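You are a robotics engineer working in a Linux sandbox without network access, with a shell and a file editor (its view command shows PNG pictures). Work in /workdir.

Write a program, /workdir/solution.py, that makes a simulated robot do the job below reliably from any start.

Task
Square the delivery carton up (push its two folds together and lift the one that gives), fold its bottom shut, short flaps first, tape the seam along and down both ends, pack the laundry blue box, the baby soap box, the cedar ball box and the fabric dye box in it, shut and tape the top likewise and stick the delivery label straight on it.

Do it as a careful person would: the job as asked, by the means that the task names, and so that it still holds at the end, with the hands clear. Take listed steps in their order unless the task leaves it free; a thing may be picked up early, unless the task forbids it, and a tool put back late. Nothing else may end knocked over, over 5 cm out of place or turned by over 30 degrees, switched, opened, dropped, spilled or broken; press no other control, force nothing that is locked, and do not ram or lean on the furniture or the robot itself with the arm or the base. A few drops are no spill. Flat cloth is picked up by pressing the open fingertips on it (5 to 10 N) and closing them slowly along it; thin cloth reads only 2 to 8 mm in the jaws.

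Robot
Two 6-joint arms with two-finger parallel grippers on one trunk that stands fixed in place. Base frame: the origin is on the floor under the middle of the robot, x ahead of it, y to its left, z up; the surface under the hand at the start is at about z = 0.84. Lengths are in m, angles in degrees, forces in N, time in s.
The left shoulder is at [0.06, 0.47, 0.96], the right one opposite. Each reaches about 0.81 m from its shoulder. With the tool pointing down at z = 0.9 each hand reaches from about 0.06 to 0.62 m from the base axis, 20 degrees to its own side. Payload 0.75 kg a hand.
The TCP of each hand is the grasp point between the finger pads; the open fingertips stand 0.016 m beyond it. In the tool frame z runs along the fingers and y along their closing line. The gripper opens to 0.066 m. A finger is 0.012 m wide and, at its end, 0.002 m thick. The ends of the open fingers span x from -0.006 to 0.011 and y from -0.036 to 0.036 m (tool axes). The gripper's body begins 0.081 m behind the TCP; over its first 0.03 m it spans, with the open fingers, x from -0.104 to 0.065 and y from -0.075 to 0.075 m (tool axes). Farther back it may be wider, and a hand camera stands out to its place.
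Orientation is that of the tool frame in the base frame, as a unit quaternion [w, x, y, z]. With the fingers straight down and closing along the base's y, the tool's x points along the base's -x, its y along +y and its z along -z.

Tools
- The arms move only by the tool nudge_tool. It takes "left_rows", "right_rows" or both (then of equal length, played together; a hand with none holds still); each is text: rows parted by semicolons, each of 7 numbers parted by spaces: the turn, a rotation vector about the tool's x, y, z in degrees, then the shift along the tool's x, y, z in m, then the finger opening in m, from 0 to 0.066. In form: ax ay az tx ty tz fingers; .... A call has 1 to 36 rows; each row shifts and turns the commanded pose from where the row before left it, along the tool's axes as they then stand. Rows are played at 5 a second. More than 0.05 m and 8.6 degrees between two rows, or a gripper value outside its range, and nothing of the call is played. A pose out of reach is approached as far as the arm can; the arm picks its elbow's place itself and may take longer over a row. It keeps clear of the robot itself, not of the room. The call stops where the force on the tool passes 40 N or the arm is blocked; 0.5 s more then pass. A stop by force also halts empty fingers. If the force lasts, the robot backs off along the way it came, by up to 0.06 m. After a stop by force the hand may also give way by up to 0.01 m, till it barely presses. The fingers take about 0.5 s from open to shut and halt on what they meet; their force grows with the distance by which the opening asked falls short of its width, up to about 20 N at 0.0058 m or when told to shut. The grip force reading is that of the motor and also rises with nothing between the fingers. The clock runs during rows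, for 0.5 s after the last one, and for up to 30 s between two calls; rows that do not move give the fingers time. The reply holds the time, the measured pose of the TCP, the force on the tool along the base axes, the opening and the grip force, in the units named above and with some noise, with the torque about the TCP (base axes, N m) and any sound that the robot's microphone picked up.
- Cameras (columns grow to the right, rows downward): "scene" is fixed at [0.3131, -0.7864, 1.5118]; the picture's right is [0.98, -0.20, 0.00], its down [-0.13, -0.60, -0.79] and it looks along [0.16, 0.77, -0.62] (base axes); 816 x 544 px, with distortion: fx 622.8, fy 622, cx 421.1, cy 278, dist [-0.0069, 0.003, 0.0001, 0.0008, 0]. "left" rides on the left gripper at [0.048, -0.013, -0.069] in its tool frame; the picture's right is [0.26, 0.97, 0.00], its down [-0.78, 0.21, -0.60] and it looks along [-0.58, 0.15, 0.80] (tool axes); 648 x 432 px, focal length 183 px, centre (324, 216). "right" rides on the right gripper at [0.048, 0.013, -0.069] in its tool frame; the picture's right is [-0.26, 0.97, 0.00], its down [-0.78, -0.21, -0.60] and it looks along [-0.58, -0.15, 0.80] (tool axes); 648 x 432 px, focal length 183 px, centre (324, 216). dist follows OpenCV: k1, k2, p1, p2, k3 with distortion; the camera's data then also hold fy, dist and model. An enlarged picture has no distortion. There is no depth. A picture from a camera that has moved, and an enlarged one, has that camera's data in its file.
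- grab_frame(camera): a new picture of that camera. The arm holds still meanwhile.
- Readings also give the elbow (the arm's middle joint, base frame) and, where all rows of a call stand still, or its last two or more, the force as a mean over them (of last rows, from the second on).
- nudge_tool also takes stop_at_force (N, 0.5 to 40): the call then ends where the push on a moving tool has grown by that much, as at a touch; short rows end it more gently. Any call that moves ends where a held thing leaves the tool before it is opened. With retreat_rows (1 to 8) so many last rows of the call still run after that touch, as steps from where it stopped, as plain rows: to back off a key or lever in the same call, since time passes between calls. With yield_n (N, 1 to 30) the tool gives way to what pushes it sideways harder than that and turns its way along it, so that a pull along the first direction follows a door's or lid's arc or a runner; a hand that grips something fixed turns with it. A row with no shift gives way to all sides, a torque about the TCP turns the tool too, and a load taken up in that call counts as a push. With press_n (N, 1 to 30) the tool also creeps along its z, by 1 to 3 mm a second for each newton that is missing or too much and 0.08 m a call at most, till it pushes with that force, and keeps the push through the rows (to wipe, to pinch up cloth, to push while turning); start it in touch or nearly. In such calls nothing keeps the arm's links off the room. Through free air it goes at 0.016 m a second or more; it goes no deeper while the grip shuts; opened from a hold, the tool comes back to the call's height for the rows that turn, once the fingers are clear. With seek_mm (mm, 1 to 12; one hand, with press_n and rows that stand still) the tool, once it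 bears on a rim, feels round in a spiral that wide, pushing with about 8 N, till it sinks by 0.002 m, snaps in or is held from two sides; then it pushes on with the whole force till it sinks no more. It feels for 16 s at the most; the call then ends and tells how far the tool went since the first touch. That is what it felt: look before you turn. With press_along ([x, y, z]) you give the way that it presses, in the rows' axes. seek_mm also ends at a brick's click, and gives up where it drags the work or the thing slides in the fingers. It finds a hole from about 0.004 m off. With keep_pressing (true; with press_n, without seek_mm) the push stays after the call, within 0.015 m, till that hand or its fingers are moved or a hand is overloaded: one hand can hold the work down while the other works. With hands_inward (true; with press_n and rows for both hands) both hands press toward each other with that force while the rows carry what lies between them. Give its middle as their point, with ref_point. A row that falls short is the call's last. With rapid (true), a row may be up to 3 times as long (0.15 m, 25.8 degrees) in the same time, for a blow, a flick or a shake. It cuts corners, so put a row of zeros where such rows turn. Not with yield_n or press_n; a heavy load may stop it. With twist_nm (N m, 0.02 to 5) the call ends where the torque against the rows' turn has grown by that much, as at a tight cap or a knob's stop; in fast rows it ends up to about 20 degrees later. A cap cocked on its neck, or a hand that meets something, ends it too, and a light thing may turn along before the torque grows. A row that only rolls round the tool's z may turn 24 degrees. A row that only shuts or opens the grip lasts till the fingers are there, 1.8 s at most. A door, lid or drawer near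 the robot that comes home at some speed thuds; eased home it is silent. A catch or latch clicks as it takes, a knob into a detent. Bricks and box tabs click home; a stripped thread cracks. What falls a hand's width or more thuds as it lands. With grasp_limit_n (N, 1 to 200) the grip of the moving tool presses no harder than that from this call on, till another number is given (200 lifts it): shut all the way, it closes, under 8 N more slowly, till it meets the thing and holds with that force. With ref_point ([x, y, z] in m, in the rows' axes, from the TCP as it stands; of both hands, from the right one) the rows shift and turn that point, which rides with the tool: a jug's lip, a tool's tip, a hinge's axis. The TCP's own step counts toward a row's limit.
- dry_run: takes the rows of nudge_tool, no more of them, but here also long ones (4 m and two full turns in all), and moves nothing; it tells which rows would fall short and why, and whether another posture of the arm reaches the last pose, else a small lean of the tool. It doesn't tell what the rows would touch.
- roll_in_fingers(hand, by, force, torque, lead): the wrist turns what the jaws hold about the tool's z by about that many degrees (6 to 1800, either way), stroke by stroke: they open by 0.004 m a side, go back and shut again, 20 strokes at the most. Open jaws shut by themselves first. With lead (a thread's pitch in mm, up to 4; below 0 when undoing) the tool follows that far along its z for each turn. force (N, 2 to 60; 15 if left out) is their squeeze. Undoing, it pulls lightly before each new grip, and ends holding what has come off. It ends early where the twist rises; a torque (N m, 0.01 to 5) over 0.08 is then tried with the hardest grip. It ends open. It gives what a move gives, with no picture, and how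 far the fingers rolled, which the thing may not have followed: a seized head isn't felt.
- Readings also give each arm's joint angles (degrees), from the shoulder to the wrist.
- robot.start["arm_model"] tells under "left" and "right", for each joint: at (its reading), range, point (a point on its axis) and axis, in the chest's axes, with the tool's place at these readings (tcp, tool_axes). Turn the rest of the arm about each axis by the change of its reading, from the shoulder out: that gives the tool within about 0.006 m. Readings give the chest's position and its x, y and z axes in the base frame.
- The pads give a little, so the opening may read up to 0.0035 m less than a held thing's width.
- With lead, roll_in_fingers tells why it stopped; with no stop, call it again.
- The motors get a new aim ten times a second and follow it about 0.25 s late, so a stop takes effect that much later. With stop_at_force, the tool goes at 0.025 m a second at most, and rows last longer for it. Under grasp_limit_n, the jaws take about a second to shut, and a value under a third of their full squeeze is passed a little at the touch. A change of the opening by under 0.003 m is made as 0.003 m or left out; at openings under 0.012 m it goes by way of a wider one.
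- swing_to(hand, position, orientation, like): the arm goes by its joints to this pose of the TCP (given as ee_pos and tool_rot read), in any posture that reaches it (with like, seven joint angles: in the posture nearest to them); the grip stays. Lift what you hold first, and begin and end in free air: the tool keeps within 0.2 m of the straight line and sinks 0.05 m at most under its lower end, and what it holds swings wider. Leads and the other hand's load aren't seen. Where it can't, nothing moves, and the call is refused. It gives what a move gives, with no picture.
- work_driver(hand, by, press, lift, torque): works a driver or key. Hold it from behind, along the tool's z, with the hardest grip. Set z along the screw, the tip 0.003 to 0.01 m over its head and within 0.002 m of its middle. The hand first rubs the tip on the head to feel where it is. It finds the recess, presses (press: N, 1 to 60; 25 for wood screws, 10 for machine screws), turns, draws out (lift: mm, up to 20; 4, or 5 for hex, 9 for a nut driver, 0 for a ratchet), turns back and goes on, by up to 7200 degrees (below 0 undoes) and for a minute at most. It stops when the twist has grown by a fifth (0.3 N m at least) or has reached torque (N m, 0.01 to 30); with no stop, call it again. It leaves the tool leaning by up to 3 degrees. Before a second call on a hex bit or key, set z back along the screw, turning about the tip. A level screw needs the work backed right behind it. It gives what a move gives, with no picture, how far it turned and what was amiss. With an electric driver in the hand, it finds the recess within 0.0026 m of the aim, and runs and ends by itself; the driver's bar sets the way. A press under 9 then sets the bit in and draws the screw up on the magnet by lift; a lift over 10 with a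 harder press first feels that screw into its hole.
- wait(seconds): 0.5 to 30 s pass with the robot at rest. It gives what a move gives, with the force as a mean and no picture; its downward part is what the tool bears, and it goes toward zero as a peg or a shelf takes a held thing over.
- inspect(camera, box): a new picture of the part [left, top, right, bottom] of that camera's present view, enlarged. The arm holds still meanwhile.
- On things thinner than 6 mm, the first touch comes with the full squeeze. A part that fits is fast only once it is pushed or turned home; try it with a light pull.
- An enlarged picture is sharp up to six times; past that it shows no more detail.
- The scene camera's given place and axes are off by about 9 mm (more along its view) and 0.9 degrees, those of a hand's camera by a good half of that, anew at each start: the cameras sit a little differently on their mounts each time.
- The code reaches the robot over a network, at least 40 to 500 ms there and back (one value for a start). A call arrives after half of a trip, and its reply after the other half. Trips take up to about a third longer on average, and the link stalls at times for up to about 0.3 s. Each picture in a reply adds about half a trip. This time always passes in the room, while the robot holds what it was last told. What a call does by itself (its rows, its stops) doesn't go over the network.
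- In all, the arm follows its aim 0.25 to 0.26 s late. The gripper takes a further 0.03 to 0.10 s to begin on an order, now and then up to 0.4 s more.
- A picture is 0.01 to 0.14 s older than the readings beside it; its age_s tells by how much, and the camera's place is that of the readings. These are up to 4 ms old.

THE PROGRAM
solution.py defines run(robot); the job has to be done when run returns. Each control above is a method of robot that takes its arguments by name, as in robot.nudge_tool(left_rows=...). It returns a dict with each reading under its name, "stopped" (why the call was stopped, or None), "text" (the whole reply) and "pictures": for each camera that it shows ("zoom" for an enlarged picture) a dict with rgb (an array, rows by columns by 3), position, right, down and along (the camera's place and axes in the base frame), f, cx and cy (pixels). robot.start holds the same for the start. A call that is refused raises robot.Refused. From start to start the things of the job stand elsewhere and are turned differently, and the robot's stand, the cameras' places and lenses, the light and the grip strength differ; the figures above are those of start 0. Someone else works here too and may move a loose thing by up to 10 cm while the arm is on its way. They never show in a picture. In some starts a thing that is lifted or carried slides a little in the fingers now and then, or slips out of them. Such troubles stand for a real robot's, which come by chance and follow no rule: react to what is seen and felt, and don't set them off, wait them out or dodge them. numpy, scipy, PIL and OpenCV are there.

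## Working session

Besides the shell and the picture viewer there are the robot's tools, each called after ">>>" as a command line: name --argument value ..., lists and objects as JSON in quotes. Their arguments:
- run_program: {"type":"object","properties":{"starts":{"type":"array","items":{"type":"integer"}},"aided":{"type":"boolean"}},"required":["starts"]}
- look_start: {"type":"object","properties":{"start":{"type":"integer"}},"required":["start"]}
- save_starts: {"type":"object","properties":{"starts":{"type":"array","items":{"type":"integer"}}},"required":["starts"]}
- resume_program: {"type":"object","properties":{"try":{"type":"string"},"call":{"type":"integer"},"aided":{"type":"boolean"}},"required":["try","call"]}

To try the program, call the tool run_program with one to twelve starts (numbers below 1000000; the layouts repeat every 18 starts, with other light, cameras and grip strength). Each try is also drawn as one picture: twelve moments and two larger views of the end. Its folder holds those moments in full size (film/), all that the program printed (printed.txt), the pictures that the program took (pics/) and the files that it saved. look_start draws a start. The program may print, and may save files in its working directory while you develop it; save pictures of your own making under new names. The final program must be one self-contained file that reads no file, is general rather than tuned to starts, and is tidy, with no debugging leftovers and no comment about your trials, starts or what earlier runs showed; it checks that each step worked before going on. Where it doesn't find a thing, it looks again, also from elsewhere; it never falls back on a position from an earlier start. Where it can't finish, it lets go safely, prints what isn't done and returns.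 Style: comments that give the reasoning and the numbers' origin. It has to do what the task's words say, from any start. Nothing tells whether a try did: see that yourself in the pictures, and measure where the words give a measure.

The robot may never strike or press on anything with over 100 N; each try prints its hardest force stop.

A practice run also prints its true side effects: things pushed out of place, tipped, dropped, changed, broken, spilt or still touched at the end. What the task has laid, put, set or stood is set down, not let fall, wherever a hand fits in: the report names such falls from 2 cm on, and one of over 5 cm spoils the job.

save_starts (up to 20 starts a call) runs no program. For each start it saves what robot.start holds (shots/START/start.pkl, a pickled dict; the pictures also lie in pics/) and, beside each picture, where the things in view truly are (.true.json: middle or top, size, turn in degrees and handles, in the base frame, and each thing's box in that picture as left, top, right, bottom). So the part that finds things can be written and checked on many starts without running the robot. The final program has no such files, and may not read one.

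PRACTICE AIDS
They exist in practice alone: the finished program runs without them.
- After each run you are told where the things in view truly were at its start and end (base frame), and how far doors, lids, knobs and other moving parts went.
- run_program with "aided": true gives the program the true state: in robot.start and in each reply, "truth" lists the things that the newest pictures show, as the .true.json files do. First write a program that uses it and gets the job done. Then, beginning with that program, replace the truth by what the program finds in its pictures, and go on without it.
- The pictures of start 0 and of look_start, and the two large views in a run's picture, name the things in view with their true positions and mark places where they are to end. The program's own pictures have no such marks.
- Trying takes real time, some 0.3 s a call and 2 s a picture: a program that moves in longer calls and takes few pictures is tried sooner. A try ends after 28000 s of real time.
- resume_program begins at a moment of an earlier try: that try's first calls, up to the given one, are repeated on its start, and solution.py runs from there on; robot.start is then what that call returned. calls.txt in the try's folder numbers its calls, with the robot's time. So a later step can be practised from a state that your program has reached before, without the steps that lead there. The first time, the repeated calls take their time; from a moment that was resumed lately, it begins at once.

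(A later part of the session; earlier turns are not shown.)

```bash
cd /workdir; cat src/a_geom.py src/b_arm.py
```

```text
import itertools
import math
import re

import cv2
import numpy as np
from scipy.ndimage import gaussian_filter1d, map_coordinates
from scipy.optimize import least_squares

# ---------------------------------------------------------------- geometry

X, Y, Z = np.eye(3)
EYE = np.eye(3)


class Trouble(Exception):
    """A step could not be done or did not hold."""


def vec(*values):
    return np.array(values, float)


def norm(v):
    return float(np.linalg.norm(v))


def unit(v):
    return np.asarray(v, float) / norm(v)


def sind(a):
    return math.sin(math.radians(a))


def cosd(a):
    return math.cos(math.radians(a))


def wrap(a, period=360.0):
    return (a + period / 2) % period - period / 2


def heading(v):
    return math.degrees(math.atan2(v[1], v[0]))


def turn(rotvec):
    """Rotation matrix of a rotation vector given in degrees."""
    return cv2.Rodrigues(np.radians(np.asarray(rotvec, float)))[0]


def turn_of(R):
    """Rotation vector of a matrix, in degrees."""
    s = vec(R[2, 1] - R[1, 2], R[0, 2] - R[2, 0], R[1, 0] - R[0, 1]) / 2
    c = (np.trace(R) - 1) / 2
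    if c > -0.9:
        return np.degrees(s * (math.atan2(norm(s), c) / norm(s) if norm(s) > 1e-12 else 1.0))
    return np.degrees(cv2.Rodrigues(R)[0].ravel())


def rot_z(a):
    c, s = cosd(a), sind(a)
    return np.array([[c, -s, 0], [s, c, 0], [0, 0, 1.0]])


def rot_y(a):
    c, s = cosd(a), sind(a)
    return np.array([[c, 0, s], [0, 1.0, 0], [-s, 0, c]])


def rot_x(a):
    c, s = cosd(a), sind(a)
    return np.array([[1.0, 0, 0], [0, c, -s], [0, s, c]])


def from_quat(q):
    s = norm(q[1:])
    return turn(np.asarray(q[1:]) / s * 2 * math.degrees(math.atan2(s, q[0]))) if s > 1e-9 else EYE


def to_quat(R):
    v = turn_of(R)
    a = norm(v)
    return [cosd(a / 2)] + [float(c) for c in v / max(a, 1e-9) * sind(a / 2)]


def aim(azimuth, dip, roll=0.0):
    """Tool axes with the fingers toward `azimuth`, `dip` below level; at roll 0 the jaws close level."""
    return rot_z(azimuth) @ rot_y(90 + dip) @ rot_z(roll)


def axes(z, y):
    """Tool axes with the fingers along z, closing as nearly along y as can be."""
    z = unit(z)
    y = unit(y - z * (y @ z))
    return np.column_stack([np.cross(y, z), y, z])


class Pose:
    """A place p and axes R. `a * b` chains two poses, `a(points)` maps points."""

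    def __init__(self, p=(0, 0, 0), R=EYE):
        self.p, self.R = np.asarray(p, float), R

    def __mul__(self, other):
        return Pose(self.p + self.R @ other.p, self.R @ other.R)

    def __call__(self, points):
        return np.asarray(points, float) @ self.R.T + self.p

    def __add__(self, shift):
        return Pose(self.p + shift, self.R)

    def __sub__(self, shift):
        return Pose(self.p - shift, self.R)

    def inv(self):
        return Pose(-self.R.T @ self.p, self.R.T)

    def ahead(self, distance):
        return self + self.R[:, 2] * distance

    def turned(self, rotvec, about):
        R = turn(rotvec)
        return Pose(about + R @ (self.p - about), R @ self.R)

    def toward(self, other, share):
        return Pose(self.p + (other.p - self.p) * share, self.R @ turn(turn_of(self.R.T @ other.R) * share))


CORNERS = np.array(list(itertools.product((-1, 1), repeat=3)), float)
EDGES = [(a, b) for a in range(8) for b in range(a + 1, 8) if np.abs(CORNERS[a] - CORNERS[b]).sum() == 2]


def block(centre, size, R=EYE):
    """The eight corners of a cuboid; things are modelled as arrays of these."""
    return np.asarray(centre, float) + (CORNERS * np.asarray(size) / 2) @ R.T


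def span(x, y, z):
    return block([np.mean(x), np.mean(y), np.mean(z)], [x[1] - x[0], y[1] - y[0], z[1] - z[0]])


def half_axes(blocks):
    return np.stack([blocks[:, 4] - blocks[:, 0], blocks[:, 2] - blocks[:, 0], blocks[:, 1] - blocks[:, 0]], 1) / 2


def ray_hits(origin, points, blocks, limit=np.inf):
    """Whether each ray from origin through a point meets a block within `limit` times its length."""
    if not len(blocks) or not len(points):
        return np.zeros(len(points), bool)
    E = half_axes(blocks)
    E = E / (E * E).sum(2, keepdims=True)
    start = np.einsum('bij,bj->bi', E, origin - blocks.mean(1))[:, None]
    step = (points - origin) @ E.transpose(0, 2, 1)
    step = np.where(np.abs(step) < 1e-9, 1e-9, step)
    t0, t1 = (-1 - start) / step, (1 - start) / step
    near, far = np.minimum(t0, t1).max(2), np.maximum(t0, t1).min(2)
    return ((near < far) & (far > 0) & (near < limit)).any(0)


def distances(points, blocks):
    """Signed distance of every point from every block: an array of blocks by points."""
    E = half_axes(blocks)
    half = np.linalg.norm(E, axis=2)
    d = np.abs((points[None] - blocks.mean(1)[:, None]) @ (E / half[..., None]).transpose(0, 2, 1)) - half[:, None]
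    return np.linalg.norm(np.maximum(d, 0), axis=2) + np.minimum(d.max(2), 0)
from a_geom import *
# ---------------------------------------------------------------- the arms

# Link lengths and joint ranges as robot.start["arm_model"] gives them, taken back to all joints at zero.
UPPER_ARM, FOREARM, HAND = vec(0.0595, 0, 0.3), 0.3, 0.2
JOINT_LOW, JOINT_HIGH = vec(-175, -104, 2, -175, -105, -175), vec(175, 70, 178, 175, 126, 175)
LINKS = ((rot_z, 2, 0 * X), (rot_y, 1, 0 * X), (rot_y, 1, UPPER_ARM), (rot_z, 2, 0.2 * Z), (rot_y, 1, 0.1 * Z),
         (rot_z, 2, 0.07 * Z))
# Mass (kg) and its centre for the links after the waist: typical for an arm of this build.
MASSES = ((1, 0.80, vec(0.02, 0, 0.227)), (2, 0.39, 0.105 * Z), (3, 0.27, 0.05 * Z), (4, 0.13, 0.047 * Z),
          (5, 0.60, vec(-0.015, 0, 0.045)))
# A joint rests off its command by SAG per N m of weight, and trails it by STICK plus DRAG per N m
# (degrees, fitted to the readings against the commands).
SAG = vec(0.31, 0.22, 0.12, 0.55, 0.25, 0.3)
STICK = vec(0.16, 0.50, 0.35, 0.22, 0.26, 0.19)
DRAG = vec(0, 0.10, 0.04, 0, 0, 0)
OPEN = 0.066
TIP = 0.016  # the fingertips stand this far beyond the TCP
# Beyond this distance from shoulder to wrist, the joints' friction alone reads as 40 N and stops the arm.
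REACH = 0.555


def tip(point, R):
    """The tool's pose that puts the fingertips at a point."""
    return Pose(point - R[:, 2] * TIP, R)


def finger_points(opening, steps=1):
    """Points on both fingers in tool axes: 12 mm wide at the tip, 52 mm wide and 20 mm thick at the root."""
    profile = ((TIP, 0.006, 0, 0.002), (0.006, 0.009, 0.001, 0.007), (-0.006, 0.013, 0.002, 0.012),
               (-0.02, 0.017, 0.004, 0.018), (-0.035, 0.021, 0.005, 0.024), (-0.05, 0.027, 0.007, 0.027),
               (-0.07, 0.021, 0.007, 0.027))
    rings = np.array([[(0.002 + sx * wide, sy * (opening / 2 + y), z) for y in (inner, outer) for sx in (-1, 0, 1)
                       for sy in (-1, 1)] for z, wide, inner, outer in profile])
    return np.concatenate([np.linspace(a, b, steps + 1)[1:] for a, b in zip(rings, rings[1:])] + [rings[:1]]).reshape(-1, 3)


# The finger rail, the motor, the camera block on its bracket, and the wrist (tool axes, measured in pictures).
HAND_BLOCKS = np.array([span((-0.025, 0.027), (-0.075, 0.075), (-0.097, -0.072)),
                        span((-0.038, 0.015), (-0.035, 0.035), (-0.13, -0.08)),
                        span((-0.07, -0.035), (-0.02, 0.02), (-0.132, -0.108)),
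                        span((-0.107, -0.064), (-0.023, 0.023), (-0.135, -0.09)),
                        span((-0.025, 0.025), (-0.03, 0.03), (-0.2, -0.13))])


def edge_points(blocks, step=0.018):
    points = []
    for B in blocks:
        for a, b in EDGES:
            points += list(np.linspace(B[a], B[b], 2 + int(norm(B[a] - B[b]) / step)))
    return np.unique(np.round(points, 5), axis=0)


def rod(a, b, width):
    along = unit(b - a)
    return block((a + b) / 2, (width, width, norm(b - a)), axes(along, X if abs(along[0]) < 0.9 else Y))


class Arm:
    """One arm. Poses and joint angles here are true ones; `error` is what the motors' readings lack."""

    def __init__(self, name):
        self.name = name
        self.side = 1 if name == 'left' else -1
        self.shoulder = vec(0.06, 0.47 * self.side, 0.96)
        self.signs = vec(-self.side, 1, 1, -self.side, 1, -self.side)  # the left arm's roll joints count backward
        self.error = np.zeros(6)
        self.mount = np.zeros(6)  # the hand camera's shift (mm) and turn (degrees) on its mount
        stalk = span((0.025, 0.064), (-0.013 * self.side - 0.012, -0.013 * self.side + 0.012), (-0.088, -0.064))
        self.blocks = np.concatenate([HAND_BLOCKS, [stalk]])
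        self.body = edge_points(self.blocks)
        self.load = None  # (mass, centre in tool axes) of what is carried
        self.grip = OPEN
        self.trail = np.zeros(6)  # per joint, from -1 to 1: the way it last moved
        self.trim = np.zeros(6)  # what the model of sag and friction lacks at the present place
        self.read = self.q = self.pose = self.force = self.opening = self.goal = self.q_goal = self.sent = None

    def frames(self, q):
        """Each joint's point, the axes after it and its own axis; and the tool's pose."""
        p, R, joints = self.shoulder, EYE, []
        for angle, (rot, axis, offset) in zip(q, LINKS):
            p = p + R @ offset
            R = R @ rot(angle)
            joints.append((p, R, R[:, axis]))
        return joints, Pose(p + R[:, 2] * (HAND - 0.07), R)

    def forward(self, q):
        return self.frames(q)[1]

    def stretch(self, pose):
        """Distance from shoulder to wrist; the arm is straight at 0.606 m."""
        return norm(pose.p - pose.R[:, 2] * HAND - self.shoulder)

    def postures(self, pose, margin=0.0):
        """The joint angles that give this pose, elbow up: none, one or two."""
        w = pose.p - pose.R[:, 2] * HAND - self.shoulder
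        upper = norm(UPPER_ARM)
        c = (w @ w - upper ** 2 - FOREARM ** 2) / (2 * upper * FOREARM)
        if abs(c) > 1:
            return []
        bend, crank = math.acos(c), math.atan2(UPPER_ARM[0], UPPER_ARM[2])
        lean = math.atan2(math.hypot(w[0], w[1]), w[2]) - math.atan2(FOREARM * math.sin(bend), upper + FOREARM * c)
        arm = np.degrees([math.atan2(w[1], w[0]), lean - crank, bend + crank])
        M = (rot_z(arm[0]) @ rot_y(arm[1] + arm[2])).T @ pose.R
        found = [np.r_[arm, np.degrees([math.atan2(s * M[1, 2], s * M[0, 2]),
                                        math.atan2(s * math.hypot(M[0, 2], M[1, 2]), M[2, 2]),
                                        math.atan2(s * M[2, 1], -s * M[2, 0])])] for s in (1, -1)]
        return [q for q in found if (q - self.error > JOINT_LOW + margin).all()
                and (q - self.error < JOINT_HIGH - margin).all()]

    def posture(self, pose, like):
        return min(self.postures(pose, 1.0), key=lambda q: np.abs(q - like).sum(), default=None)

    def courses(self, poses, margin=4.0):
        """The ways to go through all these poses without a jump of the joints: each a list of postures."""
        found = []
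        for q in self.postures(poses[0], margin):
            way = [q]
            for pose in poses[1:]:
                way += [q for q in self.postures(pose, margin) if np.abs(q - way[-1]).max() < 45][:1]
            if len(way) == len(poses):
                found.append(way)
        return found

    def with_roll(self, pose, q):
        """The posture near q that keeps q's forearm roll, has the fingertips where `pose` has them, and its axes
        as nearly as that allows."""
        def miss(change):
            at = self.forward(q + np.insert(change, 3, 0))
            return np.r_[(at.ahead(TIP).p - pose.ahead(TIP).p) * 3000, turn_of(at.R @ pose.R.T)]

        return q + np.insert(least_squares(miss, np.zeros(5)).x, 3, 0)

    def weight(self, q):
        """The torque of gravity about each joint."""
        joints, tool = self.frames(q)
        masses = [(link, mass, joints[link][0] + joints[link][1] @ centre) for link, mass, centre in MASSES]
        if self.load:
            masses.append((5, self.load[0], tool(self.load[1])))
        return vec(*[sum(9.81 * mass * (axis[1] * (at[0] - p[0]) - axis[0] * (at[1] - p[1]))
                         for link, mass, at in masses if link >= j) for j, (p, _, axis) in enumerate(joints)])

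    def command(self, q):
        """The pose to command so that the arm truly comes to q, against its sag and friction."""
        torque = self.weight(q)
        return self.forward(q - self.error - SAG * torque + self.trail * (STICK + DRAG * np.abs(torque)) + self.trim)

    def pressing(self, pose, force):
        """The pose to aim for so that the fingertips, kept at `pose` by what they touch, push with `force`."""
        q = self.posture(pose, self.q_goal)
        if q is None:
            return pose
        at = pose.ahead(TIP).p
        return self.forward(q + SAG * vec(*[axis @ np.cross(at - p, force) for p, _, axis in self.frames(q)[0]]))

    def points(self, pose, opening=None, fingers=True):
        tips = finger_points(self.grip if opening is None else opening)
        return pose(np.concatenate([self.body, tips]) if fingers else self.body)

    def limbs(self, q):
        """Upper arm, forearm and wrist housing as blocks."""
        joints = self.frames(q)[0]
        elbow, wrist, R = joints[2][0], joints[4][0], joints[3][1]
        return np.array([rod(self.shoulder, elbow, 0.07), rod(elbow, wrist, 0.055),
                         block(wrist + R @ vec(0, 0, -0.015), (0.075, 0.085, 0.09), R)])

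    def solid(self, q, opening=None):
        """The whole arm as blocks."""
        half = (self.grip if opening is None else opening) / 2
        fingers = [span((0.002 - wide, 0.002 + wide), sorted((s * (half + inner), s * (half + outer))), z)
                   for s in (-1, 1) for wide, inner, outer, z in ((0.011, 0, 0.009, (0, TIP)),
                                                                  (0.019, 0.002, 0.02, (-0.028, 0)),
                                                                  (0.027, 0.004, 0.027, (-0.072, -0.028)))]
        return np.concatenate([self.limbs(q), self.forward(q)(np.concatenate([self.blocks, fingers]))])


class Rig:
    """Both arms, driven in true poses."""

    def __init__(self, robot):
        self.robot = robot
        self.left, self.right = self.arms = Arm('left'), Arm('right')
        self.reply = None
        self.take(robot.start)
        for arm in self.arms:
            arm.grip = arm.opening
            self.adopt(arm)

    def take(self, reply):
        self.reply = reply
        for arm in self.arms:
            if arm.name + '_ee_pos' in reply:
                angles = reply[arm.name + '_joint angles']
                arm.read = vec(*angles[:2], *angles[3:]) * arm.signs
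                arm.told = Pose(reply[arm.name + '_ee_pos'], from_quat(reply[arm.name + '_tool_rot']))
                arm.force = vec(*reply.get(arm.name + '_mean force', reply[arm.name + '_contact_force']))
                arm.opening = reply[arm.name + '_opening']
            arm.q = arm.read + arm.error
            arm.pose = arm.forward(arm.q) + (arm.told.p - arm.forward(arm.read).p)
        return reply

    def adopt(self, arm):
        """After a stop the command is not known; it is taken to be the one that holds the arm where it is."""
        arm.trail, arm.trim = np.zeros(6), np.zeros(6)
        arm.goal, arm.q_goal, arm.sent = arm.pose, arm.q, arm.command(arm.q)

    def swing(self, arm, q):
        """Go straight by the joints to a posture, through free air."""
        trail, arm.trail, arm.trim = arm.trail, np.clip((q - arm.q) / 2, -1, 1), np.zeros(6)
        sent, angles = arm.command(q), [float(a) for a in (q - arm.error) * arm.signs]
        try:
            reply = self.take(self.robot.swing_to(hand=arm.name, position=[float(c) for c in sent.p],
                                                  orientation=to_quat(sent.R), like=angles[:2] + [0.0] + angles[2:]))
        except self.robot.Refused:
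            arm.trail = trail
            return self.follow({arm: np.linspace(arm.q_goal, q, 2 + int(np.abs(q - arm.q_goal).max() / 5))[1:]})
        arm.goal, arm.q_goal, arm.sent = arm.forward(q), q, sent
        if reply['stopped']:
            self.adopt(arm)
            raise Trouble(f'the {arm.name} arm was stopped on its way: {reply["stopped"]}')

    def rows(self, arm, pose, grip):
        """The rows of nudge_tool that take an arm on to a true pose, or to a posture."""
        q, pose = (arm.posture(pose, arm.q_goal), pose) if isinstance(pose, Pose) else (pose, arm.forward(pose))
        if q is None or (np.abs(q - arm.q_goal).max() > 60 and abs(q[4]) > 22):
            raise Trouble(f'the {arm.name} hand cannot reach {pose.p.round(3)}')
        step = q - arm.q_goal
        if abs(step[3]) > 20:  # with the wrist nearly straight, the forearm has to roll far; it does so in stages
            first = self.rows(arm, arm.with_roll(pose, arm.q_goal + step * 18 / abs(step[3])), grip)
            return first + self.rows(arm, pose, grip)
        arm.trail = np.clip(arm.trail + step / 0.12, -1, 1)
        arm.trim = arm.trim * math.exp(-np.abs(step).max() / 25)
        sent = arm.command(q)
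        local = arm.sent.inv() * sent
        arm.goal, arm.q_goal, arm.sent, arm.grip = pose, q, sent, grip
        spin = turn_of(local.R)
        parts = math.ceil(max(norm(local.p) / 0.048, norm(spin) / 8.3, 1e-6))
        return ['%.4f %.4f %.4f %.6f %.6f %.6f %.4f' % (*spin / parts, *turn(-spin * k / parts) @ local.p / parts, grip)
                for k in range(parts)]

    def move(self, ways, speed=0.12, spin=30.0, hold=0, **options):
        """Move each arm through its list of poses, the arms' legs in step. A number in a list sets the jaws."""
        ways = {arm: way if isinstance(way, list) else [way] for arm, way in ways.items()}
        state = {arm: (arm.goal, arm.grip) for arm in ways}
        paths = {arm: [] for arm in ways}
        for leg in range(max(map(len, ways.values()))):
            ends, count = {}, 1
            for arm, way in ways.items():
                item = way[min(leg, len(way) - 1)]
                pose, grip = state[arm]
                ends[arm] = (item if isinstance(item, tuple) else (item, grip) if isinstance(item, Pose)
                             else (pose, item))
                step = pose.inv() * ends[arm][0]
                count = max(count, math.ceil(5 * max(norm(step.p) / speed, norm(turn_of(step.R)) / spin) - 1e-6),
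                            3 if ends[arm][1] != grip else 1)
            for arm in ways:
                paths[arm] += [(state[arm][0].toward(ends[arm][0], k / count), ends[arm][1])
                               for k in range(1, count + 1)]
            state = ends
        steps = [{arm: paths[arm][k] for arm in ways} for k in range(len(paths[next(iter(ways))]))]
        steps += steps[-1:] * hold
        for _ in range(4):
            done, stop = self.play(steps, options)
            if not stop:
                return
            # A flap that slides off a finger is also told as a held thing leaving; that is no reason to end.
            if 'left the tool' not in stop or any(arm.load for arm in ways):
                break
            steps = steps[done:]
        raise Trouble(f'a move was stopped: {stop}')

    def follow(self, ways, **options):
        """Play postures, one a row: for ways on which a wrist goes straight, where poses would be ambiguous."""
        stop = self.play([{arm: (q, arm.grip) for arm, q in zip(ways, postures)} for postures in zip(*ways.values())],
                         options)[1]
        if stop:
            raise Trouble(f'a move was stopped: {stop}')

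    def play(self, steps, options):
        """Send the steps, 36 rows a call. Returns how many were done, and why the rest was not."""
        arms = list(steps[0])
        saved = [dict(vars(arm)) for arm in arms]
        rows, owner = {arm: [] for arm in arms}, []
        try:
            for index, step in enumerate(steps):
                some = {arm: self.rows(arm, *step[arm]) for arm in arms}
                count = max(map(len, some.values()))
                owner += [index] * count
                for arm in arms:
                    rows[arm] += some[arm] + ['0 0 0 0 0 0 %.4f' % arm.grip] * (count - len(some[arm]))
        except Trouble:
            for arm, state in zip(arms, saved):
                vars(arm).update(state)
            raise
        for first in range(0, len(owner), 36):
            text = {arm.name + '_rows': '; '.join(rows[arm][first:first + 36]) for arm in arms}
            stop = self.take(self.robot.nudge_tool(**text, **options))['stopped']
            if stop:
                row = re.search(r'row (\d+)', stop)
                done = owner[min(first + (int(row[1]) - 1 if row else 0), len(owner) - 1)]
                for arm in arms:
                    self.adopt(arm)
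                    arm.grip = steps[done][arm][1]
                return done, stop
        return len(steps), None

    def settle(self, *arms, within=0.0012, tries=3):
        """In free air: take out what the readings still lack of the goal."""
        for _ in range(tries):
            off = [arm for arm in arms if norm(arm.goal.p - arm.pose.p) > within]
            if not off:
                return
            for arm in off:
                lack = arm.q_goal - arm.q
                lack = np.where(np.abs(lack) > 0.07, np.clip(lack, -2, 2), 0)
                onward = lack * arm.trail > 0.5 * np.abs(lack)
                arm.trim = arm.trim + np.where(onward, lack, 0)
                arm.trail = np.where(lack != 0, np.sign(lack), arm.trail)
            self.move({arm: arm.goal for arm in off})
```

```bash
cd /workdir; cat src/c_things.py src/d_ways.py src/e_see.py
```

```text
from b_arm import *
# ---------------------------------------------------------------- the things

TABLE = 0.84
CARD = 0.0035
LONG, WIDE, FLAP = 0.22, 0.15, 0.076  # the carton inside, and the length of its flaps
HINGE = (0.0505, 0.0467)  # the long and the short flaps' creases, from the middle of the walls
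END, SIDE, LID = LONG / 2 + CARD, WIDE / 2 + CARD, HINGE[0] + CARD / 2  # half the shut carton's outside
BOTTOM, TOP = 0, 1
FAR, RIGHT, NEAR, LEFT = range(4)  # the walls, as the carton stands before the robot


class Carton:
    """Four walls and eight flaps. Its axes: x along the seam, z from bottom to top, from the middle of the walls.

    Walls count round from the one that starts on the table. `shear` is 2 degrees flat and 90 square;
    a flap is at 0 in line with its wall and at 90 shut."""

    def __init__(self, pose, shear=2.0, flaps=None):
        self.pose, self.shear = pose, shear
        self.flaps = np.zeros((2, 4)) if flaps is None else np.array(flaps, float)

    def walls(self):
        """Per wall: the middle of its card, its direction, its outward normal and its length."""
        side = vec(-cosd(self.shear), sind(self.shear), 0) * WIDE
        corners = [LONG / 2 * X - side / 2, -LONG / 2 * X - side / 2, -LONG / 2 * X + side / 2, LONG / 2 * X + side / 2]
        for a, b in zip(corners, corners[1:] + corners[:1]):
            along = unit(b - a)
            out = vec(-along[1], along[0], 0)
            yield (a + b) / 2 + out * CARD / 2, along, out, norm(b - a)

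    def blocks(self):
        """Per wall three blocks: the wall, its bottom flap and its top flap."""
        parts = []
        for i, (middle, along, out, length) in enumerate(self.walls()):
            parts.append(block(middle, (length, CARD, 2 * HINGE[i % 2]), np.column_stack([along, out, Z])))
            for end, up in ((BOTTOM, -Z), (TOP, Z)):
                c, s = cosd(self.flaps[end, i]), sind(self.flaps[end, i])
                parts.append(block(middle + up * HINGE[i % 2] + (up * c - out * s) * FLAP / 2,
                                   (length - 2 * CARD, CARD, FLAP),
                                   np.column_stack([along, out * c + up * s, up * c - out * s])))
        return self.pose(np.array(parts))

    def flap(self, wall, angle):
        """The axes of an upper flap at that angle: along its crease, out to its edge, out of its outer face."""
        middle, along, out, _ = list(self.walls())[wall]
        c, s = cosd(angle), sind(angle)
        return self.pose * Pose(middle + Z * HINGE[wall % 2], np.column_stack([along, Z * c - out * s, out * c + Z * s]))

    def touch(self, wall, angle, along, radius, R, opening, face=1):
        """The tool's pose with the fingers just touching an upper flap, on its outer (1) or inner (-1) face."""
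        flap = self.flap(wall, angle)
        pose = tip(flap((along, radius, 0)), R)
        points = (flap.inv() * pose)(finger_points(opening, 5))
        over = (np.abs(points[:, 0]) < (LONG, WIDE)[wall % 2] / 2 - CARD) & (np.abs(points[:, 1] - FLAP / 2) < FLAP / 2)
        return pose + flap.R[:, 2] * face * (CARD / 2 - (points[over, 2] * face).min())

    @property
    def seam(self):
        return heading(self.pose.R[:, 0])


# The tape gun's axes: x from the handle to the nose, y toward the roll, from the middle of its outline.
ROLLER, ROLLER_RADIUS = vec(0.141, -0.0495, 0), 0.0125
ROLL, ROLL_RADIUS = vec(0.035, 0.0085, 0), 0.054
HANDLE = vec(-0.072, -0.0165, 0)  # where it is held
GUN_BLOCKS = np.array([span((-0.153, -0.02), (-0.028, -0.005), (-0.015, 0.015)),
                       span((-0.019, 0.089), (-0.046, 0.063), (-0.03, 0.03)),
                       span((0.089, 0.154), (-0.062, -0.01), (-0.03, 0.03))])


class Box:
    """One of the goods; its x runs along its length."""

    def __init__(self, name, size, pose):
        self.name, self.size, self.pose = name, vec(*size), pose
        self.holder = self.in_hand = None

    def blocks(self):
        return self.pose(block((0, 0, 0), self.size))[None]
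from c_things import *
# ---------------------------------------------------------------- ways through the room


def gap_to(arm, q, blocks, held=()):
    """How near the arm, and the points it holds (tool axes), come to any of the blocks."""
    joints, tool = arm.frames(q)
    elbow, wrist = joints[2][0], joints[4][0]
    near = blocks[distances(np.array([tool.p, wrist, (elbow + wrist) / 2]), blocks).min(1) < (0.35 if len(held) else 0.2)]
    if not len(near):
        return 0.06
    hand = arm.points(tool) if not len(held) else np.concatenate([arm.points(tool), tool(held)])
    # The forearm and the wrist count as a chain of balls.
    chain = np.concatenate([np.linspace(elbow, wrist, 9), np.linspace(wrist, tool.ahead(-0.13).p, 3)])
    radius = np.r_[[0.05], [0.035] * 5, [0.05] * 4, 0.04, 0.035]
    return min(distances(hand, near).min(), (distances(chain, near) - radius).min(), 0.06)


def find_way(arm, start, end, blocks, held=(), clear=0.025):
    """Joint postures from start to end, such that the straight joint moves between them are free."""
    ends = [(q, arm.forward(q), min(clear, gap_to(arm, q, blocks, held) - 0.003)) for q in (start, end)]
    farthest = max([REACH] + [arm.stretch(pose) + 0.002 for _, pose, _ in ends])
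    reach = vec(0.6, 0.6, 0.45, 0.2, 0.22, 0.11) * math.pi / 180  # how far a degree of each joint moves the hand

    def free(a, b):
        count = 2 + int(np.abs(a - b) @ reach / 0.02)
        for k in sorted(range(1, count), key=lambda k: -(k & -k)):
            q = a + (b - a) * k / count
            need = min([clear] + [gap + 0.15 * (np.abs(q - at) @ reach) for at, _, gap in ends])
            if gap_to(arm, q, blocks, held) < need:
                return False
        # swing_to refuses a way that strays 0.2 m from the straight line or sinks 0.05 m under its ends.
        p, r = arm.forward(a).p, arm.forward(b).p
        between = [(k, arm.forward(a + (b - a) * k).p) for k in (0.25, 0.5, 0.75)]
        return all(norm(m - p - (r - p) * k) < 0.17 and m[2] > min(p[2], r[2]) - 0.035 for k, m in between)

    if free(start, end):
        return [end]
    # Postures drawn back and up from each end, then ever more scattered ones, are tried as stations.
    random = np.random.default_rng(0)
    trees = [[(start, [])], [(end, [])]]
    for attempt in range(400):
        side = attempt % 2
        root, path = trees[side][random.integers(len(trees[side])) if attempt > 12 else 0]
        pose = arm.forward(root)
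        if attempt < 12:
            back, up = ((0.06, 0.06), (0, 0.1), (0.1, 0), (0.1, 0.15), (0, 0.22), (0.2, 0.2))[attempt // 2]
            q = arm.posture(pose.ahead(-back) + up * Z, root)
        else:
            q = arm.posture(pose + random.normal(0, 0.07, 3) + 0.05 * Z, root)
            if q is not None and attempt % 4 > 1:
                q = q + (trees[1 - side][0][0] - q) * vec(1, 0, 0, 1, 1, 1) * random.random(6)
        if (q is None or len(path) > 2 or arm.stretch(arm.forward(q)) > farthest
                or gap_to(arm, q, blocks, held) < clear or not free(root, q)):
            continue
        trees[side].append((q, path + [q]))
        for other, rest in sorted(trees[1 - side], key=lambda node: len(node[1]))[:8]:
            if free(q, other):
                first, second = (path + [q], rest) if side == 0 else (rest, path + [q])
                return first + second[::-1] + [end]
    return None


def travel(rig, arm, pose, blocks, like=None, held=()):
    """Bring the hand to a pose in free air, round the blocks and the other arm."""
    other = rig.arms[arm is rig.left]
    blocks = np.concatenate([blocks, other.solid(other.q)])
    postures = arm.postures(pose, 2.0)
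    if like is not None:
        postures = sorted(postures, key=lambda q: np.abs(q - like).sum())[:1]
    for end in sorted(postures, key=lambda q: np.abs(q - arm.q).sum()):
        way = find_way(arm, arm.q, end, blocks, held)
        if way:
            for q in way:
                rig.swing(arm, q)
            return
    raise Trouble(f'the {arm.name} hand has no free way to {pose.p.round(3)}')
from d_ways import *
# ---------------------------------------------------------------- pictures

# Colours against the white table, as log(red/green) and log(blue/green): the ends of the stretch that each takes up
# from light to shade, and how far it scatters. Then the least and most brightness, as a share of the table's.
COLOURS = {
    'card': ((0.15, -0.23), (0.22, -0.38), 0.075, 0.12, 1.3),
    'tape': ((0.3, -0.6), (0.45, -1.0), 0.13, 0.12, 1.3),
    'red': ((0.75, -0.1), (1.4, -0.1), 0.25, 0.08, 1.3),
    'white': ((0, 0), (0, 0), 0.06, 0.6, 2.0),
    'board': ((-0.04, 0.08), (-0.04, 0.14), 0.07, 0.15, 0.68),
    'blue': ((-0.4, 0.4), (-1.3, 0.9), 0.25, 0.05, 1.3),
    'pink': ((0.25, 0.1), (0.65, 0.25), 0.11, 0.1, 1.3),
    'green': ((-0.3, -0.4), (-0.9, -0.8), 0.22, 0.05, 1.3),
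    'purple': ((0.2, 0.4), (0.55, 0.9), 0.16, 0.05, 1.3),
}
CAMERA = vec(0.048, 0, -0.069)  # where a hand's camera rides, but for 13 mm to the side


def likeness(rgb, names):
    """From 0 to 1: how much colours, given as shares of the table's white, look like one of those named."""
    log = np.log(rgb + 0.02)
    chroma, bright = log[..., ::2] - log[..., 1:2], rgb.mean(-1)
    best = 0
    for name in names:
        start, end, scatter, darkest, brightest = COLOURS[name]
        way = vec(*end) - start
        off = chroma - start
        off = off - np.clip(off @ way / (way @ way + 1e-9), 0, 1)[..., None] * way
        lit = np.clip((bright / darkest - 0.8) / 0.3, 0, 1) * np.clip((1.1 - bright / brightest) / 0.2, 0, 1)
        best = np.maximum(best, lit / (1 + ((off * off).sum(-1) / scatter ** 2) ** 2))
    return best


def nudged(change, about):
    """The small motion given as a shift in mm and a turn in degrees about a point."""
    return Pose(change[:3] / 1000).turned(change[3:], about + change[:3] / 1000) if change.any() else Pose()


class View:
    """A picture, where its camera truly was, and what of the robot stood in its way."""

    def __init__(self, picture, arm, hidden):
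        self.arm, self.hidden = arm, hidden
        self.read = arm.read if arm else None
        self.told = self.pose = Pose(picture['position'], np.column_stack([picture[k] for k in ('right', 'down', 'along')]))
        self.focal = vec(picture['f'], picture.get('fy', picture['f']))
        self.centre, self.lens = vec(picture['cx'], picture['cy']) - 0.5, picture.get('dist')
        self.raw = cv2.GaussianBlur(picture['rgb'].astype(np.float32), (0, 0), 0.7)
        self.size = vec(*self.raw.shape[1::-1])
        self.rgb = self.raw / 200

    def placed(self, mount, error=None):
        """The camera's pose, if it sits off by `mount` and its arm's readings lack `error`."""
        if not self.arm:
            return nudged(mount, self.told.p) * self.told
        return (self.arm.forward(self.read + error) * nudged(mount, CAMERA) * self.arm.forward(self.read).inv()
                * self.told)

    def pixels(self, points, pose=None):
        pose = pose or self.pose
        seen = (points - pose.p) @ pose.R
        flat = seen[..., :2] / np.maximum(seen[..., 2:], 1e-3)
        if self.lens is not None:
            (k1, k2, p1, p2, k3), r = self.lens, np.minimum((flat * flat).sum(-1, keepdims=True), 2)
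            flat = flat * (1 + r * (k1 + r * (k2 + r * k3)) + 2 * (flat @ vec(p2, p1))[..., None]) + r * vec(p2, p1)
        return self.centre + self.focal * flat

    def inside(self, pixels):
        return ((pixels > 3) & (pixels < self.size - 4)).all(-1)

    def sees(self, points, blocks=()):
        hidden = np.concatenate([self.hidden, blocks]) if len(blocks) else self.hidden
        return self.inside(self.pixels(points)) & ~ray_hits(self.pose.p, points, hidden, 0.99)

    def sample(self, pixels, image=None):
        flat = pixels.reshape(-1, pixels.shape[-2], 2).astype(np.float32)
        values = cv2.remap(self.rgb if image is None else image, flat, None, cv2.INTER_LINEAR, borderMode=cv2.BORDER_REPLICATE)
        return values.reshape(pixels.shape[:-1] + values.shape[2:])

    def balance(self, table, blocks):
        """The cameras set their own exposure and tint, so colours are taken against the table's bare top."""
        table = table[self.sees(table, blocks)]
        if len(table) < 12:
            return
        found = self.sample(self.pixels(table), self.raw)
        found = found[np.argsort(-found.sum(1))]
        level = found[len(found) // 4].mean()
        found = found[(found.max(1) < 248) & (found.mean(1) > 0.72 * level)]
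        tint = np.median(found / found.mean(1, keepdims=True), 0) if len(found) > 5 else 1
        self.rgb = (self.raw / (level * tint)).astype(np.float32)


class Outline:
    """Points along the outline of some blocks as a camera sees it, each with the way out of it in the picture."""

    def __init__(self, view, blocks, others=(), step=0.008):
        ends = np.array([(8 * i + a, 8 * i + b) for i in range(len(blocks)) for a, b in EDGES])
        corners = blocks.reshape(-1, 3)
        counts = (np.linalg.norm(corners[ends[:, 0]] - corners[ends[:, 1]], axis=1) / step + 0.3).astype(int)
        self.ends = np.repeat(ends, counts, 0)
        self.share = np.concatenate([(np.arange(n) + 0.5) / n for n in counts if n])[:, None]
        points, along = self.on(blocks), corners[self.ends[:, 1]] - corners[self.ends[:, 0]]
        eye = view.pose.p
        out = np.cross(along, points - eye)
        out /= np.linalg.norm(out, axis=1, keepdims=True) + 1e-12
        inward = ray_hits(eye, points + out * 0.0003, blocks)
        keep = inward != ray_hits(eye, points - out * 0.0003, blocks)
        out[inward] *= -1
        keep[keep] = ~ray_hits(eye, (points + out * 0.006)[keep], blocks)
        self.whole = keep.sum()
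        for margin in (-0.003, 0.003):
            keep[keep] = view.sees((points + out * margin)[keep], others)
        self.view, self.ends, self.share, self.points, self.out = view, self.ends[keep], self.share[keep], points[keep], out[keep]
        at = view.pixels(self.points)
        normal = (view.pixels(self.points + along[keep] * 0.001) - at)[:, ::-1] * (1, -1)
        normal /= np.linalg.norm(normal, axis=1, keepdims=True) + 1e-12
        across = ((view.pixels(self.points + self.out * 0.001) - at) * normal).sum(1)
        self.at, self.normal, self.scale = at, normal * np.sign(across)[:, None], np.abs(across) + 1e-3  # px a mm

    def on(self, blocks):
        corners = blocks.reshape(-1, 3)
        return corners[self.ends[:, 0]] * (1 - self.share) + corners[self.ends[:, 1]] * self.share

    def match(self, colours, reach):
        """Look up to `reach` mm across the outline for where the colour ends. Sets `edge` and `found`."""
        if not len(self.at):
            self.edge, self.found = self.at, np.zeros(0, bool)
            return self
        limit = np.clip(reach * self.scale, 2, 40)[:, None]
        steps = np.arange(-math.ceil(limit.max()) - 4, math.ceil(limit.max()) + 4.1, 0.5)
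        line = self.at[:, None] + self.normal[:, None] * steps[:, None]
        rgb = sum(self.view.sample(line + (self.normal[:, ::-1] * (k, -k))[:, None]) for k in (-1.5, 0, 1.5)) / 3
        like = gaussian_filter1d(likeness(rgb, colours), 1.5, axis=1)
        drop = like[:, 4:-12] - like[:, 12:-4]
        best = (drop * (1 - 0.3 * np.abs(steps[8:-8]) / limit) * (np.abs(steps[8:-8]) <= limit)).argmax(1)
        rows = np.arange(len(best))
        # The edge itself is where the colour is halfway between those on either side.
        near = rgb[rows[:, None], best[:, None] + np.arange(3, 14)]
        change = near[:, :2].mean(1) - near[:, -2:].mean(1)
        share = ((near - near[:, -2:].mean(1)[:, None]) * change[:, None]).sum(2) / ((change ** 2).sum(1)[:, None] + 1e-9)
        offset = steps[best + 8] - 2.75 + 0.5 * np.clip(share, 0, 1).sum(1)
        self.edge, self.found = self.at + self.normal * offset[:, None], drop[rows, best] > 0.4
        return self

    def misses(self, points, pose=None):
        """How many pixels the found edges lie outside these points."""
        return ((self.edge - self.view.pixels(points, pose)) * self.normal).sum(1)[self.found]


def solve(misses, values, spread, prior, tolerance, rounds=4):
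    """Least squares that outliers pull little at. `misses` gives pixels; `spread` is how sure the prior is."""
    for _ in range(rounds):
        now = misses(values)
        slopes = np.array([(misses(values + step) - now) * 100 for step in np.diag(spread / 100)]).T
        # Neighbouring points of an outline err alike, so each counts as if it were good to 1.5 px only.
        weight = 1 / (1 + (now / tolerance) ** 2) / max(1.5, tolerance) ** 2
        firmness = slopes.T * weight @ slopes + np.eye(len(values))
        values = values - spread * np.linalg.solve(firmness, slopes.T @ (weight * now) + (values - prior) / spread)
    return values, spread * np.sqrt(np.diag(np.linalg.inv(firmness)))


def fit(views, shape, prior, spread, colours, others=(), reaches=(14, 8, 4, 3), start=None, step=0.008):
    """Find the values for which the blocks `shape(values)` have the outline that the views show.

    Returns them, how sure each is, and the share of the visible outline that lies on an edge of the right colour."""
    count = len(prior)
    # Each camera may still be a little off: by 1 mm on a hand, and by 2.5 mm over the scene.
    spread = np.r_[spread, np.repeat([0.001 if view.arm else 0.0025 for view in views], 3)]
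    prior = np.r_[prior, np.zeros(3 * len(views))]
    values = prior if start is None else np.r_[start, prior[count:]]
    for reach in reaches:
        blocks = shape(values[:count])
        outlines = [Outline(view, blocks, others, step).match(colours, reach) for view in views]

        def misses(values):
            blocks = shape(values[:count])
            return np.concatenate([outline.misses(outline.on(blocks) + shift)
                                   for outline, shift in zip(outlines, values[count:].reshape(-1, 3))])

        values, doubt = solve(misses, values, spread, prior, max(0.6, reach / 6), 3)
    return values[:count], doubt[:count], (np.abs(misses(values)) < 1.3).sum() / max(sum(len(o.at) for o in outlines), 25)


def sweep_for(views, blocks, colours, reach, turns, others=(), step=0.008):
    """The shift and turn on the table that bring the blocks' outline best onto patches of their colour."""
    middle = blocks.mean((0, 1))
    line = np.arange(-round(reach / step), round(reach / step) + 1) * step
    shifts = np.array([(x, y, 0) for x in line for y in line])
    maps = [cv2.GaussianBlur(likeness(view.rgb, colours).astype(np.float32), (0, 0), 1.5) for view in views]
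    best = (-np.inf, Pose())
    for angle in turns:
        motion, score = Pose().turned(angle * Z, middle), -0.1 * np.linalg.norm(shifts, axis=1)
        for view, image in zip(views, maps):
            outline = Outline(view, motion(blocks), others, step * 2)
            for side in (-1, 1) if len(outline.at) > 3 else ():
                at = view.pixels(outline.points + side * outline.out * step * 0.8 + shifts[:, None])
                score = score - side * (view.sample(at, image) * view.inside(at)).sum(1) / outline.whole
        best = max(best, (score.max(), motion + shifts[score.argmax()]), key=lambda pair: pair[0])
    return best[1]
```

```bash
cd /workdir; cat src/l_square.py src/m_close.py src/o_turn.py
```

```text
from e_see import *
# ---------------------------------------------------------------- squaring the carton

OVERBEND = 130  # the corners spring back by 55 degrees, and less than this lets the tube fall flat again
LYING = np.column_stack([Y, Z, X])  # the lying carton's axes in those of its place


def lying(place, shear):
    """The carton lying on its long wall. `place` is the middle of that wall's underside; its x points to the top."""
    return Carton(place * Pose((0, -cosd(shear) * WIDE / 2, CARD + sind(shear) * WIDE / 2), LYING), shear)


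def place_of(carton):
    return carton.pose * lying(Pose(), carton.shear).pose.inv()


def sweep(start, end):
    return np.linspace(start, end, 2 + int(abs(end - start) / 6))


class Squaring:
    def open_tube(self):
        """The left fingertips push against the left fold's flap and hold the lower wall by the 4 mm that its own flap
        stands out. The right ones push the right fold toward them and lift it."""
        rig, left, right = self.rig, self.left, self.right
        place = place_of(self.carton)

        def lip(x, z):
            """The left tool with its foremost corner x beyond the lower flap's edge."""
            return tip(place((x - HINGE[0] - FLAP + 0.006 * sind(slant), along, z)), place.R @ aim(slant, 48, 90))

        def fold(angle, radius, dip=None):
            point = vec(-0.035, -LONG / 2 - radius * cosd(angle), 0.003 + radius * sind(angle))
            return tip(place(point), place.R @ aim(90, dip or np.interp(angle, (45, 90), (68, 40))))

        for slant, along in ((-15, 0.012), (-25, 0.012), (-35, 0.015), (-45, 0.02), (-55, 0.03), (-62, 0.042)):
            if left.stretch(lip(0.01, 0)) < REACH:
                break
        beside = fold(0, WIDE + 0.0115, 82)  # steeply, because the tape gun's board may lie only 20 mm away
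        self.travel(right, beside + 0.05 * Z, 0)
        self.travel(left, lip(-0.01, 0.05), 0)
        rig.move({left: lip(-0.01, 0.012), right: beside + 0.016 * Z}, speed=0.06)
        rig.settle(left, right)
        # The lip is only 3.5 mm high, so the left fingers feel for the table first.
        rig.move({left: left.pressing(lip(-0.01, 0), -3 * Z), right: beside}, speed=0.03)
        table = left.pose.ahead(TIP).p[2] - TABLE
        self.note(f'felt {table:.4f} {slant}')
        rig.move({left: lip(-0.01, table + 0.006)}, speed=0.03)
        rig.settle(left, within=0.0008)
        rig.move({left: lip(0.008, table + 0.006)}, speed=0.03)
        self.note('in')
        rig.move({left: left.pressing(lip(0.008, table + CARD), -9 * Z)}, speed=0.03)
        rig.move({right: [fold(0, WIDE + 0.006), fold(0, WIDE - 0.004)]}, speed=0.03)
        self.note('pushed')
        for a, b in ((0, 30), (30, 90), (90, OVERBEND)):
            rig.move({right: [fold(angle, WIDE - 0.007) for angle in sweep(a, b)]}, speed=0.07)
            self.note(f'lift {b}')
        rig.move({right: [fold(angle, WIDE - 0.007) for angle in sweep(OVERBEND, 50)]}, speed=0.07)
        rig.move({right: fold(50, WIDE + 0.04), left: [lip(0.007, 0.012), lip(-0.04, 0.03)]}, speed=0.08)
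        self.carton = lying(place, 75)
        self.note('open')

    def stand_tube(self, goal):
        """The right jaws reach into the tube and take its upper wall behind the flap's crease. They push it square,
        and stand it on its top flaps at `goal`, with the wall that they hold toward the robot."""
        rig, right = self.rig, self.right
        place, shear = place_of(self.carton), self.carton.shear
        grip = tip(vec(0, WIDE / 2 + CARD / 2, 0.009 - HINGE[0]), EYE)

        def at(angle):
            carton = lying(place, angle)
            return carton.pose * (grip + vec(-cosd(angle), sind(angle) - 1, 0) * WIDE / 2)

        self.travel(right, at(shear).ahead(-0.11), 0.04, like=vec(85, 15, 125, -95, 87, -127))
        rig.move({right: at(shear).ahead(-0.05)})
        rig.settle(right)
        rig.move({right: [at(shear), 0.0]}, speed=0.08, hold=2)
        if not 0.001 < right.opening < 0.006 and self.real:
            raise Trouble('the wall is not between the jaws')
        rig.move({right: [at(angle) - 0.003 * Z for angle in [*sweep(shear, 115), *sweep(115, 92)]]}, speed=0.07)
        self.note('square')
        right.load = (0.12, -grip.p)
        end = Pose(goal.p, goal.R @ np.diag([-1.0, 1, -1])) * grip
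        rig.move({right: at(90) + vec(-0.02, -0.03, 0.065)})
        last = right.posture(end + 0.035 * Z, right.q_goal)
        if last is None:
            raise Trouble('the carton cannot be turned upright')
        way = [right.forward(q) for q in np.linspace(right.q_goal, last, 14)]
        rig.move({right: [pose + Z * max(0, TABLE + 0.03 - Carton(pose * grip.inv(), 90).blocks()[..., 2].min())
                          for pose in way]}, speed=0.15)
        self.note('turned')
        rig.move({right: [end + 0.015 * Z, end - 0.001 * Z]}, speed=0.05)
        right.load = None
        rig.move({right: 0.03}, hold=2)
        rig.move({right: end.ahead(-0.1)})
        self.carton = Carton(goal, 90)
from l_square import *
# ---------------------------------------------------------------- shutting an end


WRIST_LIMIT = 117  # the level right hand turns no farther left than this, beside the carton


def crease_force(bend):
    """A long crease takes about 7.5 N at 58 mm, once it is bent by 20 degrees; a short one two thirds of that."""
    return 7.5 * min(max(bend / 20, 0), 1)


class Closing:
    """Folds the flaps of the end that faces up."""

    def fold_short_flaps(self):
        # Both flaps are pushed at once, so the forces cancel; two fingertips on each keep the open tube square.
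        carton, rig = self.carton, self.rig
        taped = carton.flaps[BOTTOM, NEAR] > 45
        grip = {self.left: OPEN, self.right: 0.012 if taped else OPEN}

        def at(arm, angle):
            wall = LEFT if arm is self.left else RIGHT
            R = (aim(carton.seam - 180, np.interp(angle, (0, 90), (28, 37))) if arm is self.left
                 else aim(min(carton.seam, WRIST_LIMIT if taped else 180), np.interp(angle, (0, 90), (12, 42))))
            pose = carton.touch(wall, angle, 0, np.interp(angle, (30, 100), (0.058, 0.05)), R, grip[arm])
            return pose, -carton.flap(wall, angle).R[:, 2] * crease_force(angle) * 0.66

        for arm in (self.right, self.left):
            self.travel(arm, at(arm, -25)[0] + 0.02 * Z, grip[arm])
        rig.move({arm: [arm.pressing(*at(arm, angle)) for angle in sweep(-25, 104)] for arm in rig.arms}, speed=0.08)
        self.note('short')
        self.dwell()
        rig.move({arm: [at(arm, angle)[0] for angle in sweep(100, 35)] for arm in rig.arms}, speed=0.1)
        rig.move({arm: arm.goal.ahead(-0.03) + 0.03 * Z for arm in rig.arms})
        carton.flaps[TOP, [LEFT, RIGHT]] = 66
        self.park(self.left)

    def dwell(self):
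        """Card that is held bent for ten seconds keeps six tenths of the bend."""
        self.rig.take(self.robot.wait(seconds=10))

    def crease_short_flap(self, wall):
        """Bend a short flap far into the empty carton, so that it stays shut by itself.

        The right fingers go down astride the wall and close: the forces stay within the hand."""
        carton, rig, right = self.carton, self.rig, self.right
        side = 1 if wall == LEFT else -1
        down = tip(carton.pose((side * (END - 0.006), -0.012, HINGE[1] - 0.023)), aim(carton.seam - 90, 80))
        self.travel(right, tip(down.ahead(TIP).p + 0.08 * Z, aim(carton.seam - 90, 72)), OPEN)
        rig.settle(right)
        rig.move({right: [down, 0.017]}, speed=0.06, hold=1)
        self.note('astride')
        self.dwell()
        rig.move({right: [OPEN, tip(down.ahead(TIP).p + 0.08 * Z, aim(carton.seam - 90, 72))]}, speed=0.08)
        carton.flaps[TOP, wall] = 89

    def long_flap(self, arm, angle, along, begin=None):
        """Where a hand is when it has pushed its long flap to that angle; with `begin`, leaning into the push."""
        carton = self.carton
        if arm is self.left:
            # The fingers are turned toward the flap by more than they taper, so that their tip is what touches.
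            wall, R = FAR, aim(carton.seam - 204, np.interp(angle, (20, 90), (18, 31)))
            pose = carton.touch(FAR, angle, -along, np.interp(angle, (50, 90), (0.06, 0.064)), R, 0)
        else:
            wall, R = NEAR, aim(carton.seam - 90, np.interp(angle, (-50, 0, 90), (22, 40, 55)))
            pose = carton.touch(NEAR, angle, along, np.interp(angle, (30, 90), (0.06, 0.05)), R, OPEN)
        if begin is None:
            return pose
        return arm.pressing(pose, -carton.flap(wall, angle).R[:, 2] * crease_force(angle - begin))

    def long_flap_place(self, begin):
        """How far left of the middle the long flaps are pushed: as little as the left arm's reach allows."""
        return next((along for along in (0.03, 0.045, 0.06, 0.072) if self.left.stretch(
            self.long_flap(self.left, min(begin - 15, 0), along)) < REACH), 0.085)

    def fold_long_flaps(self):
        carton, rig, left, right = self.carton, self.rig, self.left, self.right
        along = self.long_flap_place(0)
        for arm, grip in ((right, OPEN), (left, 0)):
            self.travel(arm, self.long_flap(arm, -18, along) + 0.02 * Z, grip)
        rig.move({arm: self.long_flap(arm, -18, along) for arm in rig.arms})
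        rig.settle(*rig.arms)
        for a, b in ((-18, 15), (15, 45), (45, 92)):
            rig.move({arm: [self.long_flap(arm, angle, along, 0) for angle in sweep(a, b)] for arm in rig.arms}, speed=0.06)
            self.note(f'long {b}')
        self.release_long_flaps({left: along, right: along})

    def release_long_flaps(self, along):
        carton, rig = self.carton, self.rig
        self.dwell()
        rig.move({arm: [self.long_flap(arm, angle, along[arm]) for angle in sweep(85, 30)] for arm in rig.arms}, speed=0.1)
        rig.move({arm: arm.goal.ahead(-0.04) + 0.02 * Z for arm in rig.arms})
        carton.flaps[TOP] = 54, 90, 54, 90
        self.park(self.left)

    def fold_long_flaps_over_goods(self):
        """Over the goods the short flaps cannot be bent far enough to stay shut, and standing up they would jam the
        long ones. So the right jaws spread between their edges and hold them, and the carton, while the left hand
        folds the far flap over them. Then the left hand holds that one down while the right folds the near one."""
        carton, rig, left, right = self.carton, self.rig, self.left, self.right
        far, short, near = carton.flaps[TOP, FAR], carton.flaps[TOP, [LEFT, RIGHT]].mean(), carton.flaps[TOP, NEAR]
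        along = self.long_flap_place(far)

        def wedge(angle, depth):
            return tip(carton.pose((0, 0.028, HINGE[1] + FLAP * cosd(angle) - depth)), aim(carton.seam - 90, 85))

        self.travel(right, wedge(short, -0.03), 0.03)
        rig.settle(right)
        rig.move({right: [wedge(short, 0.016), OPEN]}, speed=0.06, hold=1)
        self.note('in')
        rig.move({right: right.pressing(wedge(93, 0.016), -7 * Z)}, speed=0.04)
        self.note('wedge')
        carton.flaps[TOP, [LEFT, RIGHT]] = 90
        self.travel(left, self.long_flap(left, far - 16, along) + 0.01 * Z, 0)
        rig.settle(left)
        for a, b in ((far - 16, -20), (-20, 10), (10, 45), (45, 90)):
            rig.move({left: [self.long_flap(left, angle, along, far) for angle in sweep(a, b)]}, speed=0.06)
            self.note(f'far {b}')
        rig.move({left: left.pressing(self.long_flap(left, 90, along), -21 * Z)}, speed=0.04)
        carton.flaps[TOP, FAR] = 90
        rig.move({right: [0.03, wedge(90, -0.09)]}, speed=0.08)
        self.note('out')
        self.travel(right, self.long_flap(right, near - 16, along - 0.03), OPEN, like=vec(60, 0, 120, -40, 40, 50))
        rig.settle(right)
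        for a, b in ((near - 16, -20), (-20, 10), (10, 45), (45, 92)):
            rig.move({right: [self.long_flap(right, angle, along - 0.03, near) for angle in sweep(a, b)]}, speed=0.06)
            self.note(f'near {b}')
        self.release_long_flaps({left: along, right: along - 0.03})
from n_tape import *
# ---------------------------------------------------------------- turning the carton over


class Turning:
    def turn_over(self, place):
        """Hold the taped carton between both hands by its end walls, roll it over, and set it down at `place`.

        The hands are 150 mm across and have to clear the table both before and after, which is 180 mm apart in the
        carton's axes. So the jaws are upright, and the axis lies midway between the two."""
        carton, rig = self.carton, self.rig
        pivot = vec(0, 0, (LID - HINGE[0] - FLAP) / 2)

        def hand(arm, axis, roll, out=0.0):
            seam = heading(axis.R[:, 0])
            R = aim(seam + 180 if arm is self.left else min(seam, max(carton.seam, WRIST_LIMIT)), 0, 90 - roll * arm.side)
            return tip(axis((arm.side * (END + out), 0, 0)), R)

        def squeezing(axis, roll, force=9.0):
            return {arm: arm.pressing(hand(arm, axis, roll), -axis.R[:, 0] * arm.side * force) for arm in rig.arms}

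        def bear(stations, speed):
            ways = [squeezing(*station) for station in stations]
            rig.move({arm: [way[arm] for way in ways] for arm in rig.arms}, speed=speed, spin=25)

        start = Pose(carton.pose(pivot), rot_z(carton.seam))
        end = Pose(vec(*place.p[:2], TABLE + LID - pivot[2]), place.R)
        for arm, like in ((self.right, vec(0, 45, 85, 70, 110, -45)), (self.left, vec(-65, 35, 110, -10, -55, 95))):
            self.travel(arm, hand(arm, start, 0, 0.03) + 0.025 * Z, 0.032, like)
        rig.move({arm: hand(arm, start, 0, 0.012) for arm in rig.arms}, speed=0.06)
        rig.settle(*rig.arms)
        rig.move({arm: hand(arm, start, 0) for arm in rig.arms}, speed=0.03)
        bear([(start, 0, force) for force in (3, 6, 9)], 0.03)
        self.note('squeezed')
        bear([(start + height * Z, 0) for height in (0.015, 0.03, 0.045)], 0.05)
        self.note('lifted')
        for a in (0, 60, 120):
            bear([(start + 0.045 * Z, roll) for roll in range(a + 5, a + 61, 5)], 0.08)
            self.note('rolled')
        # With the jaws upright again, the carton can turn between them as on hinges.
        bear([(start.toward(end, share) + 0.045 * Z, 180) for share in np.linspace(0, 1, 7)[1:]], 0.06)
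        bear([(end + height * Z, 180) for height in (0.03, 0.015, 0.006, 0)], 0.03)
        self.note('down')
        bear([(end, 180, force) for force in (6, 3, 0)], 0.03)
        rig.move({arm: [hand(arm, end, 180, 0.015) + 0.003 * Z, hand(arm, end, 180, 0.035) + 0.04 * Z] for arm in rig.arms},
                 speed=0.06)
        self.carton = Carton(Pose(vec(*place.p[:2], TABLE + LID), place.R), 90, [[90] * 4, [0] * 4])
        self.note('off')
```

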